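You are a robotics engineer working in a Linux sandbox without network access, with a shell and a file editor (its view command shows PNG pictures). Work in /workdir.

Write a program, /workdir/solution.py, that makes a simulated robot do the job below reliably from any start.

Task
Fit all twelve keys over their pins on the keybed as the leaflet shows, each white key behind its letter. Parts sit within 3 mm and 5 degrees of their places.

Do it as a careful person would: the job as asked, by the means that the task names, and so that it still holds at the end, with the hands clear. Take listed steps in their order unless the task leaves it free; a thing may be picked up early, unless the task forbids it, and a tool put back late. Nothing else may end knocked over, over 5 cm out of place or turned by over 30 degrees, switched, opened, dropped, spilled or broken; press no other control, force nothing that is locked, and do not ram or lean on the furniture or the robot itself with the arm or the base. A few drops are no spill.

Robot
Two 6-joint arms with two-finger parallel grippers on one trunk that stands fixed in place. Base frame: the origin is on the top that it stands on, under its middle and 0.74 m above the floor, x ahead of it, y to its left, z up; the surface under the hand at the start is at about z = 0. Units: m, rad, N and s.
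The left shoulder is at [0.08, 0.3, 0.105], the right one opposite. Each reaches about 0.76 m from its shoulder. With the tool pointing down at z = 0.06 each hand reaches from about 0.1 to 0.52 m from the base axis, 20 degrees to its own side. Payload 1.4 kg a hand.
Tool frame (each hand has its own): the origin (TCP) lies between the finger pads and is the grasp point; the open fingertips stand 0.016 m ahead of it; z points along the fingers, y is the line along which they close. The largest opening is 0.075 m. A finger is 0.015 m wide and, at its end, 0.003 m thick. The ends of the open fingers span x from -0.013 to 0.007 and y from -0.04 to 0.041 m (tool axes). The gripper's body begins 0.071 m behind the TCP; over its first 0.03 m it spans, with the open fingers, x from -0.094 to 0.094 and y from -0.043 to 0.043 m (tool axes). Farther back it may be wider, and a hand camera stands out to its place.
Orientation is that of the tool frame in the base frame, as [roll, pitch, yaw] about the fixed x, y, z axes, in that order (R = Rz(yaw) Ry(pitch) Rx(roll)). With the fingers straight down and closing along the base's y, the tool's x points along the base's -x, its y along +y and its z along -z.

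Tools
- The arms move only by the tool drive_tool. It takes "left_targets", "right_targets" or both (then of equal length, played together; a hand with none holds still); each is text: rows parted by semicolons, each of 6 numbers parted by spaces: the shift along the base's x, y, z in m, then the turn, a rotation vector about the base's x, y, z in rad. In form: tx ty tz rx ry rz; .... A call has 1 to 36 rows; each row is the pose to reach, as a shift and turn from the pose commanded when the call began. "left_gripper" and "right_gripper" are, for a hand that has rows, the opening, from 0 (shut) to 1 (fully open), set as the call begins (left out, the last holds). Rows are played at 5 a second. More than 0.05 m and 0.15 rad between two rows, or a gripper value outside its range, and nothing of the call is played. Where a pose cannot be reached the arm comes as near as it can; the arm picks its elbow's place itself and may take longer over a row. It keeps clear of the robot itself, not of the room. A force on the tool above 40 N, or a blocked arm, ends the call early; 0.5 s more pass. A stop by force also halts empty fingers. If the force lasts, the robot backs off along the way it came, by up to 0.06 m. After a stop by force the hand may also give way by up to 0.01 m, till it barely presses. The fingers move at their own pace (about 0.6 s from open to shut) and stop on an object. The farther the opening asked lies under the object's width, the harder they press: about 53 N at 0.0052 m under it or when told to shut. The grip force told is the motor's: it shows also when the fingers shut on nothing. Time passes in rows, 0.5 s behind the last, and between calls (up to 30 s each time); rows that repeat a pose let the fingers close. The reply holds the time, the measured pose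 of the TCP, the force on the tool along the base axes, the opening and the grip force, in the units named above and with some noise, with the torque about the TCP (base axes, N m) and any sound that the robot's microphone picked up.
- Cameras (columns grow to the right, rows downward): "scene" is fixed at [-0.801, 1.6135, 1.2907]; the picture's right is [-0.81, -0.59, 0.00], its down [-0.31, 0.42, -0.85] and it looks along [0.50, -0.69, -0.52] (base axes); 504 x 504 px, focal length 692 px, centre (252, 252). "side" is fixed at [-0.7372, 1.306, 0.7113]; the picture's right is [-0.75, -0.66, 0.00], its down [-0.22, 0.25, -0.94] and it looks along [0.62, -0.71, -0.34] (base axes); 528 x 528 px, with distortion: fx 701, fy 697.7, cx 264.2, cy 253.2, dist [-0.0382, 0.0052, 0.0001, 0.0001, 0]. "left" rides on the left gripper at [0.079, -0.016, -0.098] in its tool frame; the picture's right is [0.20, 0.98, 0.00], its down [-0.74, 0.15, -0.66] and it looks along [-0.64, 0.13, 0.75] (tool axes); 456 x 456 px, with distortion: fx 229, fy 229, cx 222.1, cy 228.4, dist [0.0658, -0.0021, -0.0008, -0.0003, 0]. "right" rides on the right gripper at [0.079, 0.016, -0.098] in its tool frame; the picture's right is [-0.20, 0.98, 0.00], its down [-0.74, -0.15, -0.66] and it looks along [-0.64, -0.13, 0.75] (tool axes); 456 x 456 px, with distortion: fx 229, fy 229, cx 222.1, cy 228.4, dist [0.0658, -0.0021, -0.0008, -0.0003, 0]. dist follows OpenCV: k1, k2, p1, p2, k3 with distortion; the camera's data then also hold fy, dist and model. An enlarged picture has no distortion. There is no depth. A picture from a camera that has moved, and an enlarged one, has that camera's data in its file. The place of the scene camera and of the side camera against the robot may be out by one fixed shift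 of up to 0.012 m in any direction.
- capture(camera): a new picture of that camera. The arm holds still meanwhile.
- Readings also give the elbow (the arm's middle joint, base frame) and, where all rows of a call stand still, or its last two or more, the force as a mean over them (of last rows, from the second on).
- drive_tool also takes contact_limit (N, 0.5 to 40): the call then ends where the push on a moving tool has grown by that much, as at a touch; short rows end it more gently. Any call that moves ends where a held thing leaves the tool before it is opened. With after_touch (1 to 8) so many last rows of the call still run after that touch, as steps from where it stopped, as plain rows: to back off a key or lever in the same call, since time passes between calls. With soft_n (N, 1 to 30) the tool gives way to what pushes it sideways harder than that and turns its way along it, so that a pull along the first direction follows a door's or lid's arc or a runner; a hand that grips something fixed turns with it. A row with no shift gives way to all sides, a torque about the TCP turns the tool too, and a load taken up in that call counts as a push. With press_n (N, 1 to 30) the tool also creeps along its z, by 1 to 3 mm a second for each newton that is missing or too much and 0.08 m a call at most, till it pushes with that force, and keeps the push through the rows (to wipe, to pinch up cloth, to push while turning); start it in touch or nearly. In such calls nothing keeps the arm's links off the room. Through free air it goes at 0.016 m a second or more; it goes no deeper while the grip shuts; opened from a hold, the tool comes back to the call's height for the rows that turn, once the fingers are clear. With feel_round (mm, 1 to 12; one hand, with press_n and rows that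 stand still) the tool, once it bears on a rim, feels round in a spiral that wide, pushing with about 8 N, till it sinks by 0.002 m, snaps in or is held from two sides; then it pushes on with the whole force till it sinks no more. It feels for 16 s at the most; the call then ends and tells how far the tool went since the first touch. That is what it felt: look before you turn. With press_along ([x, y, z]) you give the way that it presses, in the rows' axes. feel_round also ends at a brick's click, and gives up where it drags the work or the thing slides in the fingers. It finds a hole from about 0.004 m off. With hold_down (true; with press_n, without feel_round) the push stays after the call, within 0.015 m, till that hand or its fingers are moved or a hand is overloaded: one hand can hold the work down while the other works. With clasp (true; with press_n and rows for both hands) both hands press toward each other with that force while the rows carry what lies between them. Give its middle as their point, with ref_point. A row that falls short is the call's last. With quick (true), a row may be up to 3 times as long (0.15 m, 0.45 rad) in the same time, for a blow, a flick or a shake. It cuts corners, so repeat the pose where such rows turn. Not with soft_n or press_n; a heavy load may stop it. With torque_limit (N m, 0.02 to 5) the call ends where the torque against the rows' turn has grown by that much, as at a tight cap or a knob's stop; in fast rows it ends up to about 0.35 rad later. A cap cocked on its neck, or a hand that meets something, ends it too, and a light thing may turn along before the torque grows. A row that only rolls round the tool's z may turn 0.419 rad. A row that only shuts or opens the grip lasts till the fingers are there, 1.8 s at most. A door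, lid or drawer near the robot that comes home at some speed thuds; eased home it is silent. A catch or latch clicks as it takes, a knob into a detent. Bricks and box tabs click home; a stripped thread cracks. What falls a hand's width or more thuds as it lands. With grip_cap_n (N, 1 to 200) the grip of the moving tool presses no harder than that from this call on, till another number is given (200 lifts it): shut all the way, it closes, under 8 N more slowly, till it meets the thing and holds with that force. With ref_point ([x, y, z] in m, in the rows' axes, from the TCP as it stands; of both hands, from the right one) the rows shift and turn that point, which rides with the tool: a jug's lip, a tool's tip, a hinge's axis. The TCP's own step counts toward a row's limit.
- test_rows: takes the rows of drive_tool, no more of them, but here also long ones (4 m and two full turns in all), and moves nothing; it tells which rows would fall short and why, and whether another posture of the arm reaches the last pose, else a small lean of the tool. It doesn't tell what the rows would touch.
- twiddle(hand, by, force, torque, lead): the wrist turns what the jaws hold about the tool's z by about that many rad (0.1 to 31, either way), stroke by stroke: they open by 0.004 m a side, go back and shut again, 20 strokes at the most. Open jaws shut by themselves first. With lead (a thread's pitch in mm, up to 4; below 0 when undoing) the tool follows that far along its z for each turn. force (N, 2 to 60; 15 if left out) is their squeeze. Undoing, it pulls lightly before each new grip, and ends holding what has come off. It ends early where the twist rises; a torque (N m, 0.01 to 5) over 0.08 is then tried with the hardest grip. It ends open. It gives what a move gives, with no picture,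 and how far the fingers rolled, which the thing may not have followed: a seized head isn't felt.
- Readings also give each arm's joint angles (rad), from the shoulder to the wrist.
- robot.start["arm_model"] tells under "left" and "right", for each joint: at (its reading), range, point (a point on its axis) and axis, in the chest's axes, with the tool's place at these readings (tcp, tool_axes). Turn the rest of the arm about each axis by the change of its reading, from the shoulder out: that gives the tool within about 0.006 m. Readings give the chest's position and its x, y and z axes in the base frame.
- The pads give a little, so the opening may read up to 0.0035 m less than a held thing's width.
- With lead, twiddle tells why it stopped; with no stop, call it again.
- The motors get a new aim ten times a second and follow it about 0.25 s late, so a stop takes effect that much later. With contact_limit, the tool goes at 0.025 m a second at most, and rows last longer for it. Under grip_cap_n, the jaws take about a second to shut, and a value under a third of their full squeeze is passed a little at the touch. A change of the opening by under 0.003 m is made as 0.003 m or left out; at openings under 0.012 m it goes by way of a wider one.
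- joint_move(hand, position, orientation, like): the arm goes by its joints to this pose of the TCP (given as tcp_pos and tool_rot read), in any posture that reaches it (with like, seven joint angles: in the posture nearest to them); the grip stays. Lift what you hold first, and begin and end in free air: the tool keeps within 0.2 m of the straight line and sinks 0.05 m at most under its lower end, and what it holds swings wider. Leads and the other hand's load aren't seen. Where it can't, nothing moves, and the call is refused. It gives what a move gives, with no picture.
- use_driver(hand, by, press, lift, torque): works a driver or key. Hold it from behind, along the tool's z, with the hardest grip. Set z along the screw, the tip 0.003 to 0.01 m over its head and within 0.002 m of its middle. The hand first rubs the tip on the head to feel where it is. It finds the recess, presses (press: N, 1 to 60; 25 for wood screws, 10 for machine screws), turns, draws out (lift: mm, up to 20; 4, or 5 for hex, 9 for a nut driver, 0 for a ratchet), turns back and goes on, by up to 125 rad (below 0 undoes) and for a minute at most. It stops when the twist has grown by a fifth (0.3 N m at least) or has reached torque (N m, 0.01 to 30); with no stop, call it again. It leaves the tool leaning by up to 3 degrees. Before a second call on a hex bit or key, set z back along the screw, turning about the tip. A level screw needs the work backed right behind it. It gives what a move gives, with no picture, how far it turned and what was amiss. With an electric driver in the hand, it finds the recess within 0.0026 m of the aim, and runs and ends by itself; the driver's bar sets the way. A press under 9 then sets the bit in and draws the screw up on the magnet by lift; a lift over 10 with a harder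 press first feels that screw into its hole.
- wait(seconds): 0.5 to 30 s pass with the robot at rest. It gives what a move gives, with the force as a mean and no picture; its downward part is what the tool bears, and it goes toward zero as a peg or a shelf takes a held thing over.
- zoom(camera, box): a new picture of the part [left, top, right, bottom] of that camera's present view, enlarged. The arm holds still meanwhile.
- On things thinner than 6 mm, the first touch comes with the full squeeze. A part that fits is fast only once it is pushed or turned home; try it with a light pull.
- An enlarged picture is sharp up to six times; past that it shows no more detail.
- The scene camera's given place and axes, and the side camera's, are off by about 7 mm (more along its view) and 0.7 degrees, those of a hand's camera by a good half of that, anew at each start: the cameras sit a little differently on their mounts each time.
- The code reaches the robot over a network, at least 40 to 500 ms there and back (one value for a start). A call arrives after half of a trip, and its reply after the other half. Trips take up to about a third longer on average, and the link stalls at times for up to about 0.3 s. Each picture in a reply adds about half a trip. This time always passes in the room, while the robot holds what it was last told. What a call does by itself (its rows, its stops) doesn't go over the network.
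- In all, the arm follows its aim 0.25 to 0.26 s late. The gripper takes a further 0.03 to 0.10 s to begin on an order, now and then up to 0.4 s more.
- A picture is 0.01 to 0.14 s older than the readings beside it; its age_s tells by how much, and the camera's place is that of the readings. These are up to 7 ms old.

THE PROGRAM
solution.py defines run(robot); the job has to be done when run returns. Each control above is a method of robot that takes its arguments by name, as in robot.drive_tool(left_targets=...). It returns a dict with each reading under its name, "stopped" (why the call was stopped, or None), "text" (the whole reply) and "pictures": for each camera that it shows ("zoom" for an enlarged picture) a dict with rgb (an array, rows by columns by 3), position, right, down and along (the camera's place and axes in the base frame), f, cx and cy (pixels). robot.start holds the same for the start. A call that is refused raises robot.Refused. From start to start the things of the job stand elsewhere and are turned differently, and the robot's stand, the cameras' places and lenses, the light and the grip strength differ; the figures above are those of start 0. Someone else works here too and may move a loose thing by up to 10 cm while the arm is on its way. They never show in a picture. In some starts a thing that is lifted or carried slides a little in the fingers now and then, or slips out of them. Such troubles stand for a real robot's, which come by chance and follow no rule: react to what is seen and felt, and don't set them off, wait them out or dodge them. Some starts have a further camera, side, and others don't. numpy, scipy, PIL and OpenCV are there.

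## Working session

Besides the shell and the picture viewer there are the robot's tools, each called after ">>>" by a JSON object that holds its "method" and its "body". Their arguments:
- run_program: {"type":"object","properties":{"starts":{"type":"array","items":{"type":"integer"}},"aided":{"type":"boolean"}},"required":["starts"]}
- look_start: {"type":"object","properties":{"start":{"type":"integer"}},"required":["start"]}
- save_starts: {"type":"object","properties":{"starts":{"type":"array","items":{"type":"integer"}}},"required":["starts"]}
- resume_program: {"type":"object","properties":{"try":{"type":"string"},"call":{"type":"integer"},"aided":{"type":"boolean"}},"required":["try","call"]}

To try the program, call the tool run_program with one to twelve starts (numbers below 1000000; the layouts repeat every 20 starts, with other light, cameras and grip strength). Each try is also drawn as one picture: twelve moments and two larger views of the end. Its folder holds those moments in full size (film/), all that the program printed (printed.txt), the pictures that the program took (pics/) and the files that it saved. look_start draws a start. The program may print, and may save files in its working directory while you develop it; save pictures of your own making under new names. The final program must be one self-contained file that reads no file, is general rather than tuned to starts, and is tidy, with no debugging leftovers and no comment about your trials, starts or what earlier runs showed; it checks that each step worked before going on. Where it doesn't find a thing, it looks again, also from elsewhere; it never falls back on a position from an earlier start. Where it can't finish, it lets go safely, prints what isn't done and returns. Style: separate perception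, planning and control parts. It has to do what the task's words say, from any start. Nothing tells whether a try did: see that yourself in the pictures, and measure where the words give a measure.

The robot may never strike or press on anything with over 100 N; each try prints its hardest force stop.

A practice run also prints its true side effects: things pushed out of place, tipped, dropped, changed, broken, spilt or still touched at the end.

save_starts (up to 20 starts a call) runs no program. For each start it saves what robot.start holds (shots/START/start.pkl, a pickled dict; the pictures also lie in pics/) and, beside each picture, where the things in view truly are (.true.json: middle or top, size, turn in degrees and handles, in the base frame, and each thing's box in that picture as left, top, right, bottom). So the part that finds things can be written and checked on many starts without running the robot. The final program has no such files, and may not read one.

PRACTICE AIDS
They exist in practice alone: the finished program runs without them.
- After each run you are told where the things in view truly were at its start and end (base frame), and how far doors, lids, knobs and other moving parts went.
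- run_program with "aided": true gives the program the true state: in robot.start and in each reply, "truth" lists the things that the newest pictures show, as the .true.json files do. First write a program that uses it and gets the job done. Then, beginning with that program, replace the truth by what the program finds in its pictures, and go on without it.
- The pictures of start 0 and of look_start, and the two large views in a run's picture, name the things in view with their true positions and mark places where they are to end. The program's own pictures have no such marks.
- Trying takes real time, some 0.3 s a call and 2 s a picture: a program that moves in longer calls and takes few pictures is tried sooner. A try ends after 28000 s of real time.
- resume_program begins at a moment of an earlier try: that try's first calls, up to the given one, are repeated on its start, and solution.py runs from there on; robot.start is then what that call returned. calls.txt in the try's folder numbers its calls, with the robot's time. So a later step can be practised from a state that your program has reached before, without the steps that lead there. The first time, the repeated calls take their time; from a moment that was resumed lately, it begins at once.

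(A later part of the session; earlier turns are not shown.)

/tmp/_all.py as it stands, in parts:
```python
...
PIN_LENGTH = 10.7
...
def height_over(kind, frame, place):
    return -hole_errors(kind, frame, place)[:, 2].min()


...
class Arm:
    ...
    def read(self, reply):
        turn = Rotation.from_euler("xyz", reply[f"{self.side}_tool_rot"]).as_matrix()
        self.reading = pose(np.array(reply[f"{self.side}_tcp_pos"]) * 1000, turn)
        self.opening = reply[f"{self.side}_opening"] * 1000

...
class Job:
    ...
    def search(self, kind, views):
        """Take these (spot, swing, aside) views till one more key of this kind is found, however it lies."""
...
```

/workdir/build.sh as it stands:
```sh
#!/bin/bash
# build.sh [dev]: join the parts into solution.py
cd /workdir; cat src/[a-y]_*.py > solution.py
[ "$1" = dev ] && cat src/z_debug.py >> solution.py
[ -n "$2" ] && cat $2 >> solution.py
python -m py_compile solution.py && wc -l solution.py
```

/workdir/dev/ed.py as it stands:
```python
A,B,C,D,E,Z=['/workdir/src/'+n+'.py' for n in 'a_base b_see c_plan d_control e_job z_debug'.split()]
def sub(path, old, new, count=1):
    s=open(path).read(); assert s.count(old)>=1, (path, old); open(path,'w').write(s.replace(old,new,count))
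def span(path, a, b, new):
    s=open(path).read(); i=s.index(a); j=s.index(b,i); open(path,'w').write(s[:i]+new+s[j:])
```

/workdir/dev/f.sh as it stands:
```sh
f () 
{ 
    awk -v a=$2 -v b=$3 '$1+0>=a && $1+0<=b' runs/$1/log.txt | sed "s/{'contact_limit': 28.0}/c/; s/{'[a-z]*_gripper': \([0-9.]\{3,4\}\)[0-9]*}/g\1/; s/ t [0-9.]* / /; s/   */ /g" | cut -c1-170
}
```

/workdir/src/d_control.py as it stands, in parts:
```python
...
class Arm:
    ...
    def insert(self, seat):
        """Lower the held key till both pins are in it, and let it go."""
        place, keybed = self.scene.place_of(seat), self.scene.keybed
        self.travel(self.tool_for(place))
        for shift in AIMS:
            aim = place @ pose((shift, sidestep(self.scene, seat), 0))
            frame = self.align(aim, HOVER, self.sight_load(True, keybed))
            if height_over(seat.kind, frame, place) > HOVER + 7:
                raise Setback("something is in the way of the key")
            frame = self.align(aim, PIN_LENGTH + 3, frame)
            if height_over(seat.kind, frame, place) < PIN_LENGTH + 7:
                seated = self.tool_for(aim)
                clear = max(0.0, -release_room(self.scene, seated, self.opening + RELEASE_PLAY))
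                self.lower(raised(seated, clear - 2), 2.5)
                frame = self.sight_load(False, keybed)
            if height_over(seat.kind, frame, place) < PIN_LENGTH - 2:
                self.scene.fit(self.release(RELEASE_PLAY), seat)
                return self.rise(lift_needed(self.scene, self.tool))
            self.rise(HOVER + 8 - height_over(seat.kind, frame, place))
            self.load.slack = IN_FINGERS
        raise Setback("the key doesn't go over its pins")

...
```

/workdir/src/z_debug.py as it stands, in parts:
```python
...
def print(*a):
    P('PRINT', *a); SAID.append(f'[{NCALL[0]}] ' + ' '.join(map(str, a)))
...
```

```bash
cd /workdir; source dev/f.sh; f 025_start402 132 194 | cut -c1-150; echo; f 025_start403 136 176 | grep -v look | cut -c1-150
```

```text
 132 look r 1.4s (-0.2 -0.9 -0.2 0.1 -0.0 -0.1) ke:105/0.94 F:216/0.99 
 133 drive r 2 (0.0 0.0 -0.9 -0.1 0.1 -0.1) c F (-0 -1 1) op 32.3 
 134 look r 1.4s (-0.3 -1.0 -0.2 0.1 0.0 -0.1) ke:102/0.94 F:217/0.99 
 135 drive r 2 (0.1 -0.0 -0.8 -0.1 0.1 -0.1) c F (-9 -2 -2) op 32.3 
 136 look r 1.6s (-0.2 -1.0 -0.3 0.2 -0.0 -0.1) ke:36/0.94 F:215/0.99 
 137 drive r 4 (0.0 0.0 0.0 0.0 0.0 0.0) g0.0 F (-1 1 -0) op 11.2 
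 138 drive r 7 (0.3 -0.1 41.1 0.0 0.0 0.0) F (-1 -1 -1) op 11.2 
 139 look r 1.6s (-0.0 -0.7 -1.0 0.1 0.0 -0.1) ke:170/0.96 *F:118/0.99 hand (-71.0 -4.8 -5.7 -0.3 20.2 -0.1)
 139 INSERT right F
 140 drive r 2 (-0.1 -0.5 3.3 -0.0 0.4 -0.0) F (0 -1 0) op 11.2 
 141 drive r 29 (-62.8 263.0 10.5 -3.7 -0.9 -89.9) F (-2 -3 -1) op 11.2 
 142 look r 1.8s (1.7 1.6 -1.9 0.1 0.0 0.1) ke:669/0.98 *F:114/0.99 hand (-71.1 -4.8 -5.7 -0.3 20.2 -0.0)
 142 at (2.1 1.6 30.7) (2.1 2.0 30.1)
 142 ALIGN right (302 62 22) 23.0 (305 64 53)
 143 drive r 4 (-2.7 -2.0 -6.6 -0.1 -0.2 -0.1) c F (3 2 0) op 11.2 
 144 look r 3.4s (0.0 0.3 -0.6 -0.1 -0.1 -0.1) ke:662/0.98 *F:121/0.99 hand (-71.1 -4.9 -5.7 -0.3 20.2 -0.0)
 144 at (-1.5 -1.2 18.3) (-1.5 -1.8 16.8)
 145 drive r 6 (0.1 0.6 2.2 0.3 -0.3 0.1) c F (8 13 4) op 11.2 
 146 look r 1.9s (-1.4 1.0 -0.6 -0.1 -0.1 0.1) ke:670/0.98 bl:22/0.59 *F:122/0.99 hand (-71.1 -4.8 -5.7 -0.3 20.2 -0.0)
 146 at (-2.2 -1.0 20.2) (-2.2 -1.4 20.0)
 147 drive r 5 (0.8 0.5 1.2 0.1 -0.1 0.1) c F (-0 0 1) op 11.2 
 148 look r 1.9s (-0.0 0.3 0.2 -0.1 -0.1 -0.0) ke:659/0.98 *F:116/0.99 hand (-71.1 -4.8 -5.7 -0.3 20.2 -0.1)
 148 at (-0.4 1.5 26.8) (-0.4 1.2 27.8)
 148 ALIGN right (302 62 22) 13.7 (303 64 49)
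 149 drive r 5 (-0.3 -0.6 -11.1 -0.2 0.2 0.0) c F (2 4 1) op 11.2 
 150 look r 2.3s (-0.8 0.4 -0.3 -0.1 -0.1 -0.0) ke:643/0.95 *F:116/0.99 hand (-71.1 -4.8 -5.8 -0.3 20.2 -0.1)
 150 at (-1.5 0.1 10.9) (-1.5 -0.2 11.3)
 151 drive r 5 (0.6 -0.1 1.1 0.0 0.0 0.1) c F (2 2 1) op 11.2 
 152 look r 1.8s (-0.8 0.8 -0.1 -0.0 -0.0 0.0) ke:638/0.97 bl:22/0.53 *F:113/0.99 hand (-71.1 -4.8 -5.7 -0.3 20.2 -0.1)
 152 at (-1.0 0.7 15.8) (-1.0 0.3 16.6)
 153 drive r 5 (0.7 -0.5 -1.0 -0.1 0.1 0.0) c F (-0 2 0) op 11.2 
 154 look r 1.8s (-0.1 -0.2 -0.2 -0.1 -0.1 0.0) ke:617/0.97 *F:107/0.99 hand (-71.1 -4.8 -5.7 -0.3 20.2 -0.1)
 154 at (-1.0 0.6 16.8) (-1.0 0.4 17.4)
 155 drive r 6 (-0.1 -0.3 -10.7 -0.1 0.1 0.0) c F (0 2 1) op 11.2 
 156 look r 2.5s (-0.6 0.1 -0.1 -0.0 -0.1 -0.0) ke:612/0.93 *F:110/0.99 hand (-71.1 -4.9 -5.8 -0.3 20.3 -0.1)
 156 at (-0.5 -0.5 7.6) (-0.5 -0.4 8.9)
 157 drive r 5 (-0.1 0.1 24.1 0.1 -0.3 -0.0) F (-2 -3 -2) op 11.2 
 158 look r 2.0s (0.1 0.7 -0.1 0.0 -0.0 -0.1) ke:643/0.99 *F:123/0.99 hand (-71.0 -4.9 -6.1 -0.4 20.0 -0.0)
 158 at (-0.0 -0.3 28.4) (-0.0 -0.1 29.9)
 158 ALIGN right (302 62 22) 23.0 (303 62 50)
 159 drive r 4 (-0.8 0.2 -6.2 -0.1 0.7 -0.1) c F (2 2 2) op 11.2 
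 160 look r 1.7s (-0.3 0.6 -0.2 -0.0 -0.1 0.0) ke:644/0.99 *F:111/0.99 hand (-71.0 -4.9 -6.1 -0.4 20.0 -0.0)
 160 at (-1.0 0.7 22.6) (-1.0 1.0 22.6)
 161 drive r 5 (0.0 -0.6 -0.1 0.0 -0.0 -0.1) c F (1 1 -1) op 11.2 
 162 look r 2.6s (-0.4 0.5 -0.2 0.0 -0.0 -0.0) ke:641/0.99 *F:123/0.98 hand (-71.1 -4.9 -6.1 -0.4 20.0 -0.0)
 162 at (-1.7 -0.4 20.0) (-1.7 -0.0 19.6)
 163 drive r 5 (0.1 -0.0 1.4 0.1 -0.1 -0.1) c F (7 8 2) op 11.2 
 164 look r 2.1s (0.5 0.2 -0.0 -0.1 -0.0 -0.1) ke:651/0.98 *F:120/0.99 hand (-71.0 -4.9 -6.1 -0.4 20.1 -0.0)
 164 at (-1.2 0.1 24.6) (-1.2 0.4 24.5)
 164 ALIGN right (302 62 22) 13.7 (302 63 47)
 165 drive r 5 (-0.1 -0.2 -9.9 0.0 -0.0 -0.1) c F (3 3 1) op 11.2 
 166 look r 2.2s (0.3 0.1 -0.2 -0.1 -0.1 -0.1) ke:619/0.96 *F:111/0.99 hand (-71.1 -4.9 -6.1 -0.4 20.1 -0.0)
 166 at (-2.0 -0.4 11.6) (-2.0 -0.7 11.2)
 167 drive r 5 (-0.1 0.6 0.9 0.1 -0.1 0.1) c F (1 2 0) op 11.2 
 168 look r 2.8s (-0.5 0.5 -0.3 0.0 -0.1 -0.0) ke:621/0.95 *F:111/0.99 hand (-71.1 -4.9 -6.1 -0.4 20.1 -0.0)
 168 at (-1.6 -0.0 13.7) (-1.6 -0.3 13.5)
 169 drive r 5 (-0.2 -0.3 -9.6 -0.0 -0.1 0.0) c F (2 3 4) op 11.2 
 170 look r 1.8s (-0.7 0.3 -0.1 -0.1 -0.1 -0.1) ke:617/0.97 bl:21/0.53 *F:112/0.99 hand (-71.1 -4.9 -6.2 -0.4 20.0 -0.0)
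 170 at (-1.9 -0.4 11.0) (-1.9 -0.6 11.9)
 171 drive r 4 (-0.5 0.2 23.4 0.3 -0.3 -0.1) F (-2 -4 -3) op 11.2 
 172 look r 1.8s (0.2 0.6 -0.5 -0.0 -0.1 -0.1) ke:643/0.99 *F:123/0.99 hand (-71.1 -4.9 -6.2 -0.4 20.0 -0.0)
 172 at (-1.5 0.0 28.3) (-1.5 -0.3 29.4)
 172 ALIGN right (302 62 22) 23.0 (302 63 50)
 173 drive r 4 (1.4 -0.2 -6.8 -0.5 0.5 0.1) c F (-1 -0 -1) op 11.2 
 174 look r 1.8s (-0.9 0.6 -0.1 -0.1 -0.1 0.0) ke:654/0.96 *F:123/0.99 hand (-71.1 -4.9 -6.2 -0.4 20.0 -0.0)
 174 at (-2.0 -0.7 23.0) (-2.0 -0.8 23.1)
 175 drive r 5 (0.8 -0.1 0.1 0.0 -0.0 -0.0) c F (2 2 0) op 11.2 
 176 look r 1.8s (-0.3 0.2 -0.2 -0.1 -0.1 0.0) ke:634/0.98 bl:23/0.53 *F:112/0.99 hand (-71.1 -4.9 -6.2 -0.5 20.0 -0.0)
 176 at (-1.1 0.2 19.9) (-1.1 0.0 19.7)
 177 drive r 5 (0.3 -0.2 1.3 0.1 -0.1 0.0) c F (1 0 1) op 11.2 
 178 look r 1.8s (-0.5 0.6 0.1 -0.0 -0.1 0.0) ke:644/0.97 *F:110/0.96 hand (-71.1 -4.9 -6.2 -0.4 20.0 -0.0)
 178 at (-0.4 1.0 24.3) (-0.4 0.9 24.7)
 179 drive r 5 (0.1 -0.6 -0.7 -0.0 0.0 -0.0) c F (2 2 1) op 11.2 
 180 look r 2.6s (0.1 -0.1 -0.1 -0.1 -0.0 -0.0) ke:639/1.00 bl:22/0.47 *F:123/0.98 hand (-71.1 -4.9 -6.2 -0.5 20.0 -0.0)
 180 at (-1.5 -0.5 19.9) (-1.5 -0.7 19.5)
 181 drive r 5 (0.3 0.0 1.6 0.1 -0.1 0.1) c F (-0 1 0) op 11.2 
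 182 look r 2.2s (-0.2 0.3 0.1 -0.0 -0.1 0.0) ke:637/0.98 *F:117/0.99 hand (-71.1 -4.9 -6.2 -0.4 20.0 -0.0)
 182 at (1.1 0.6 26.6) (1.1 0.4 27.1)
 182 ALIGN right (302 62 22) 13.7 (304 63 48)
 183 drive r 5 (-0.6 -0.3 -11.0 -0.1 0.1 0.0) c F (4 6 2) op 11.2 
 184 look r 2.2s (-0.2 -0.2 -0.7 -0.1 -0.1 0.0) ke:618/0.96 *F:108/0.99 hand (-71.1 -5.0 -6.3 -0.4 20.0 -0.0)
 184 at (0.4 -0.4 9.0) (0.5 -0.6 9.0)
 185 drive r 6 (-0.5 0.3 2.1 0.1 -0.0 0.1) c F (3 2 0) op 11.2 
 186 look r 1.8s (0.6 -0.2 0.1 -0.0 -0.1 -0.1) ke:636/0.94 E:67/0.63 *F:123/0.99 hand (-71.1 -4.9 -6.2 -0.4 20.0 -0.0)
 186 at (-0.7 -1.6 11.3) (-0.6 -1.9 11.2)
 187 drive r 5 (-0.7 0.9 0.7 0.1 -0.0 0.1) c F (2 1 2) op 11.2 
 188 look r 2.0s (0.4 -0.1 -0.1 0.0 -0.0 -0.1) ke:635/0.97 *F:122/0.99 hand (-71.1 -4.9 -6.2 -0.4 20.0 -0.0)
 188 at (-0.4 -1.0 14.9) (-0.4 -1.3 15.2)
 189 drive r 5 (-0.4 0.8 -9.8 0.0 0.0 0.1) c F (2 4 2) op 11.2 
 190 look r 2.2s (-0.7 0.7 -0.1 -0.1 -0.1 0.1) ke:611/0.95 *F:109/0.99 hand (-71.1 -5.0 -6.3 -0.4 20.0 -0.0)
 190 at (0.2 -0.3 7.1) (0.2 -0.5 7.8)
 190 RELEASE right 8.0
 191 drive r 4 (0.0 0.0 0.0 0.0 0.0 0.0) g0.25 F (2 3 2) op 19.2 
 192 drive r 3 (0.6 -0.4 10.4 0.1 -0.1 -0.0) F (-1 -0 -0) op 19.2 
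 193 look r 1.9s (-0.2 0.6 0.3 -0.0 -0.0 -0.0) ke:758/0.97 F:135/0.99 
 193 holes off F (0.27 -0.21 -0.08) (0.27 -0.32 -0.11) 135/98% 
 193 FILL G
 193 PLAN 0.2s left face 0 station 66 bite 10.0 pitch 2 play 20 
 194 drive r 22 (-69.0 -388.0 56.3 1.1 20.4 -1.1) F (0 -0 -1) op 19.2 
 194 PICK left G(490 316 10) 
 194 REACH_ROUND left G(490 316 10) 

 136 INSERT right F
 137 drive r 29 (-64.6 266.4 10.6 -1.0 -1.6 -89.9) F (-7 -10 -5) op 11.2 
 138 at (-0.5 -0.3 30.8) (-0.6 0.7 29.7)
 138 ALIGN right (307 71 22) 23.0 (307 71 53)
 139 drive r 3 (-1.0 -1.2 -5.8 0.1 -0.2 -0.3) c F (-2 -2 -2) op 11.2 
 140 at (-1.0 -1.3 18.8) (-1.0 -1.4 17.5)
 141 drive r 6 (0.0 0.2 2.2 0.4 -0.2 0.0) c F (-7 -10 -5) op 11.2 
 142 at (-1.5 -0.2 21.0) (-1.5 -0.2 20.0)
 143 drive r 5 (0.3 -0.5 0.9 0.2 -0.2 0.0) c F (2 3 -0) op 11.2 
 144 at (-1.1 0.4 22.8) (-1.1 0.4 22.6)
 144 ALIGN right (307 71 22) 13.7 (307 72 45)
 145 drive r 4 (0.1 -0.5 -8.9 0.0 -0.0 -0.0) c F (3 4 -0) op 11.2 
 146 at (-2.0 -0.4 13.1) (-2.0 -0.4 12.7)
 147 drive r 5 (0.6 0.1 0.5 0.1 -0.0 -0.0) c F (1 3 -0) op 11.2 
 148 at (-1.4 0.4 15.9) (-1.4 0.5 16.0)
 149 drive r 6 (0.4 -0.6 -11.0 -0.0 0.0 -0.0) c F (2 4 3) op 11.2 
 150 at (-0.8 0.6 9.9) (-0.8 1.0 10.7)
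 151 drive r 5 (-0.3 1.0 24.4 0.2 -0.2 0.1) F (-2 -3 -1) op 11.2 
 152 at (-0.1 1.0 31.4) (-0.1 1.7 33.3)
 152 ALIGN right (307 71 22) 23.0 (308 72 53)
 153 drive r 4 (-1.0 -1.1 -8.4 -0.4 0.7 -0.3) c F (0 1 -0) op 11.2 
 154 at (-1.8 -0.4 23.8) (-1.8 0.1 24.2)
 154 ALIGN right (307 71 22) 13.7 (306 71 46)
 155 drive r 5 (-0.1 0.1 -9.5 0.0 0.1 -0.1) c F (-6 -6 -2) op 11.2 
 156 at (-2.0 -0.7 11.2) (-2.0 -0.2 11.1)
 157 drive r 5 (0.9 -0.7 1.0 0.1 0.0 -0.2) c F (2 4 1) op 11.2 
 158 at (-2.2 -0.6 11.2) (-2.2 -0.4 11.1)
 159 drive r 5 (0.3 0.1 1.2 0.2 -0.0 -0.1) c F (2 3 0) op 11.2 
 160 at (-2.4 -0.9 12.9) (-2.4 -0.7 12.6)
 161 drive r 5 (0.5 0.2 -9.6 0.1 -0.0 -0.0) c F (2 5 2) op 11.2 
 162 at (-1.6 0.5 11.2) (-1.6 0.9 11.6)
 163 drive r 5 (0.0 0.6 24.1 0.3 -0.1 0.1) F (-7 -10 -4) op 11.2 
 164 at (-0.6 1.2 31.3) (-0.7 1.5 32.6)
 164 ALIGN right (307 71 22) 23.0 (307 73 53)
 165 drive r 4 (0.4 -1.1 -8.3 -0.5 0.6 -0.2) c F (-2 -1 -1) op 11.2 
 166 at (-2.1 0.0 19.7) (-2.1 -0.2 19.3)
 167 drive r 5 (0.6 0.0 1.7 0.1 -0.1 0.0) c F (1 3 1) op 11.2 
 168 at (-1.2 0.1 23.2) (-1.2 -0.2 23.0)
 168 ALIGN right (307 71 22) 13.7 (307 72 45)
 169 drive r 5 (0.0 -0.5 -9.4 -0.0 -0.1 0.1) c F (2 3 2) op 11.2 
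 170 at (-0.8 -0.3 11.1) (-0.8 -0.7 10.7)
 171 drive r 5 (0.3 0.5 1.2 0.0 -0.1 0.1) c F (1 2 1) op 11.2 
 172 at (0.3 0.1 15.4) (0.3 -0.1 15.4)
 173 drive r 6 (-0.6 -0.3 -10.6 -0.1 0.0 0.1) c F (1 4 2) op 11.2 
 174 at (0.4 0.2 6.7) (0.4 0.1 7.4)
 174 RELEASE right 8.0
 175 drive r 4 (0.0 0.0 0.0 0.0 0.0 0.0) g0.25 F (-2 -3 -1) op 19.2 
 176 drive r 3 (-0.0 -0.0 10.5 0.1 -0.1 0.0) F (-2 -3 -1) op 19.2 
```

```bash
cd /workdir; python - <<'E'
import glob,re,numpy as np,collections
D=collections.defaultdict(list)
for f in sorted(glob.glob('/workdir/runs/0[12]*/log.txt')):
    if int(f[14:17])<18: continue
    L=open(f).read().split('\n'); name=None
    for i,l in enumerate(L):
        if 'PLAN' in l: plan=re.search(r'bite \S+ pitch \d+',l)[0]
        if 'INSERT' in l: name=l.split(None,2)[2]; n0=int(l.split()[0])
        if 'RELEASE' in l and name and ' at ' in L[i-1]:
            m=re.search(r' at \(([^)]*)\) \(([^)]*)\)',L[i-1]); v=np.array((m[1]+' '+m[2]).split(),float)
            D[name,plan].append((max(v[2],v[5]),int(l.split()[0])-n0)); name=None
for k in sorted(D):
    a=np.array(D[k])
    if len(a)>2: print(k,len(a),'height',np.percentile(a[:,0],(0,50,90,100)).round(1),'calls',np.percentile(a[:,1],(50,90,100)))
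E
```

```text
Traceback (most recent call last):
  File "<stdin>", line 10, in <module>
TypeError: 'NoneType' object is not subscriptable
```

```bash
cd /workdir; cat > dev/t39.py <<'E'
import glob,re,numpy as np,collections,sys
D=collections.defaultdict(list)
for f in sorted(glob.glob('/workdir/runs/0[1-9]*/log.txt')):
    if int(f[14:17])<int(sys.argv[1]): continue
    L=open(f).read().split('\n'); name=None
    for i,l in enumerate(L):
        if 'PLAN' in l and (m:=re.search(r'bite \S+ pitch \d+',l)): plan=m[0]
        if 'INSERT' in l: name=l.split(None,2)[2]; n0=int(l.split()[0])
        if 'RELEASE' in l and name and ' at ' in L[i-1]:
            m=re.search(r' at \(([^)]*)\) \(([^)]*)\)',L[i-1]); v=np.array((m[1]+' '+m[2]).split(),float)
            D[name,plan].append((max(v[2],v[5]),int(l.split()[0])-n0)); name=None
for k in sorted(D):
    a=np.array(D[k])
    if len(a)>2: print(k,len(a),'height',np.percentile(a[:,0],(0,50,90,100)).round(1),'calls',np.percentile(a[:,1],(50,90,100)))
E
python dev/t39.py 18
```

```text
Traceback (most recent call last):
  File "/workdir/dev/t39.py", line 10, in <module>
    m=re.search(r' at \(([^)]*)\) \(([^)]*)\)',L[i-1]); v=np.array((m[1]+' '+m[2]).split(),float)
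                                                                    ~^^^
TypeError: 'NoneType' object is not subscriptable
```

```bash
cd /workdir; sed -i "s/and ' at ' in L\[i-1\]:/and ' at (' in L[i-1]:/" dev/t39.py; python dev/t39.py 18
```

```text
('left A', 'bite 10.0 pitch 8') 56 height [-3.   0.8  2.5  4.3] calls [11.  14.5 19. ]
('left A sharp', 'bite 10.0 pitch 14') 8 height [0.6 0.8 1.3 1.6] calls [11.5 15.6 17. ]
('left C', 'bite 7.7 pitch 8') 58 height [0.1 3.7 5.1 6.3] calls [ 9. 15. 39.]
('left C sharp', 'bite 10.0 pitch 8') 58 height [0.2 1.1 1.5 2.3] calls [10.  14.6 17. ]
('left D', 'bite 10.0 pitch 2') 24 height [-0.9  0.7  2.4  5.9] calls [10.5 14.7 17. ]
('left D', 'bite 10.0 pitch 20') 3 height [0.4 1.  1.4 1.5] calls [12. 12. 12.]
('left D', 'bite 10.0 pitch 8') 30 height [0.  0.6 1.5 2.3] calls [13.  17.2 25. ]
('left D sharp', 'bite 10.0 pitch 8') 55 height [0.1 1.2 1.7 2.2] calls [11.  15.6 49. ]
('left E', 'bite 10.0 pitch 2') 9 height [0.5 2.2 2.9 3. ] calls [10.  12.4 14. ]
('left E', 'bite 10.0 pitch 8') 49 height [0.  0.8 2.1 3.2] calls [10.  12.4 18. ]
('left F', 'bite 5.0 pitch 2') 6 height [4.3 5.3 7.  7.7] calls [11.  11.5 12. ]
('left F', 'bite 5.0 pitch 8') 6 height [4.8 5.8 6.7 7. ] calls [10. 18. 20.]
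('left F sharp', 'bite 10.0 pitch 8') 29 height [0.1 0.7 1.6 3. ] calls [11. 14. 16.]
('left G', 'bite 10.0 pitch 2') 36 height [0.2 1.1 3.6 5.9] calls [11. 14. 16.]
('left G', 'bite 10.0 pitch 8') 24 height [0.2 1.2 3.6 5.3] calls [11.  16.4 24. ]
('left G sharp', 'bite 10.0 pitch 14') 7 height [0.3 0.7 1.2 1.2] calls [12.  20.2 22. ]
('left G sharp', 'bite 10.0 pitch 8') 4 height [0.2 0.6 1.6 1.9] calls [12.5 13.7 14. ]
('right A sharp', 'bite 10.0 pitch 14') 10 height [0.6 1.2 1.9 5.1] calls [14.  17.2 28. ]
('right A sharp', 'bite 10.0 pitch 20') 33 height [-0.1  0.8  1.3  4.3] calls [12. 16. 49.]
('right B', 'bite 7.7 pitch 14') 19 height [0.2 2.5 3.4 4. ] calls [10.  15.8 26. ]
('right B', 'bite 7.7 pitch 20') 9 height [0.  2.  3.1 3.4] calls [11. 13. 13.]
('right B', 'bite 7.7 pitch 8') 28 height [0.6 3.2 3.7 4.4] calls [12.5 16.3 20. ]
('right F', 'bite 5.0 pitch 20') 42 height [4.9 6.6 7.6 8.5] calls [13.  20.8 51. ]
('right F sharp', 'bite 10.0 pitch 20') 18 height [-0.6  0.3  0.9  3.9] calls [13.  19.6 23. ]
('right G sharp', 'bite 10.0 pitch 20') 44 height [-0.2  0.8  1.2  1.8] calls [12. 15. 24.]
```

```bash
cd /workdir; python - <<'E'
exec(open('/workdir/dev/ed.py').read())
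sub(D,'if height_over(seat.kind, frame, place) < PIN_LENGTH - 2:','if height_over(seat.kind, frame, place) < PIN_LENGTH - 1.2:')
E
./build.sh dev
```

```text
1939 solution.py
```

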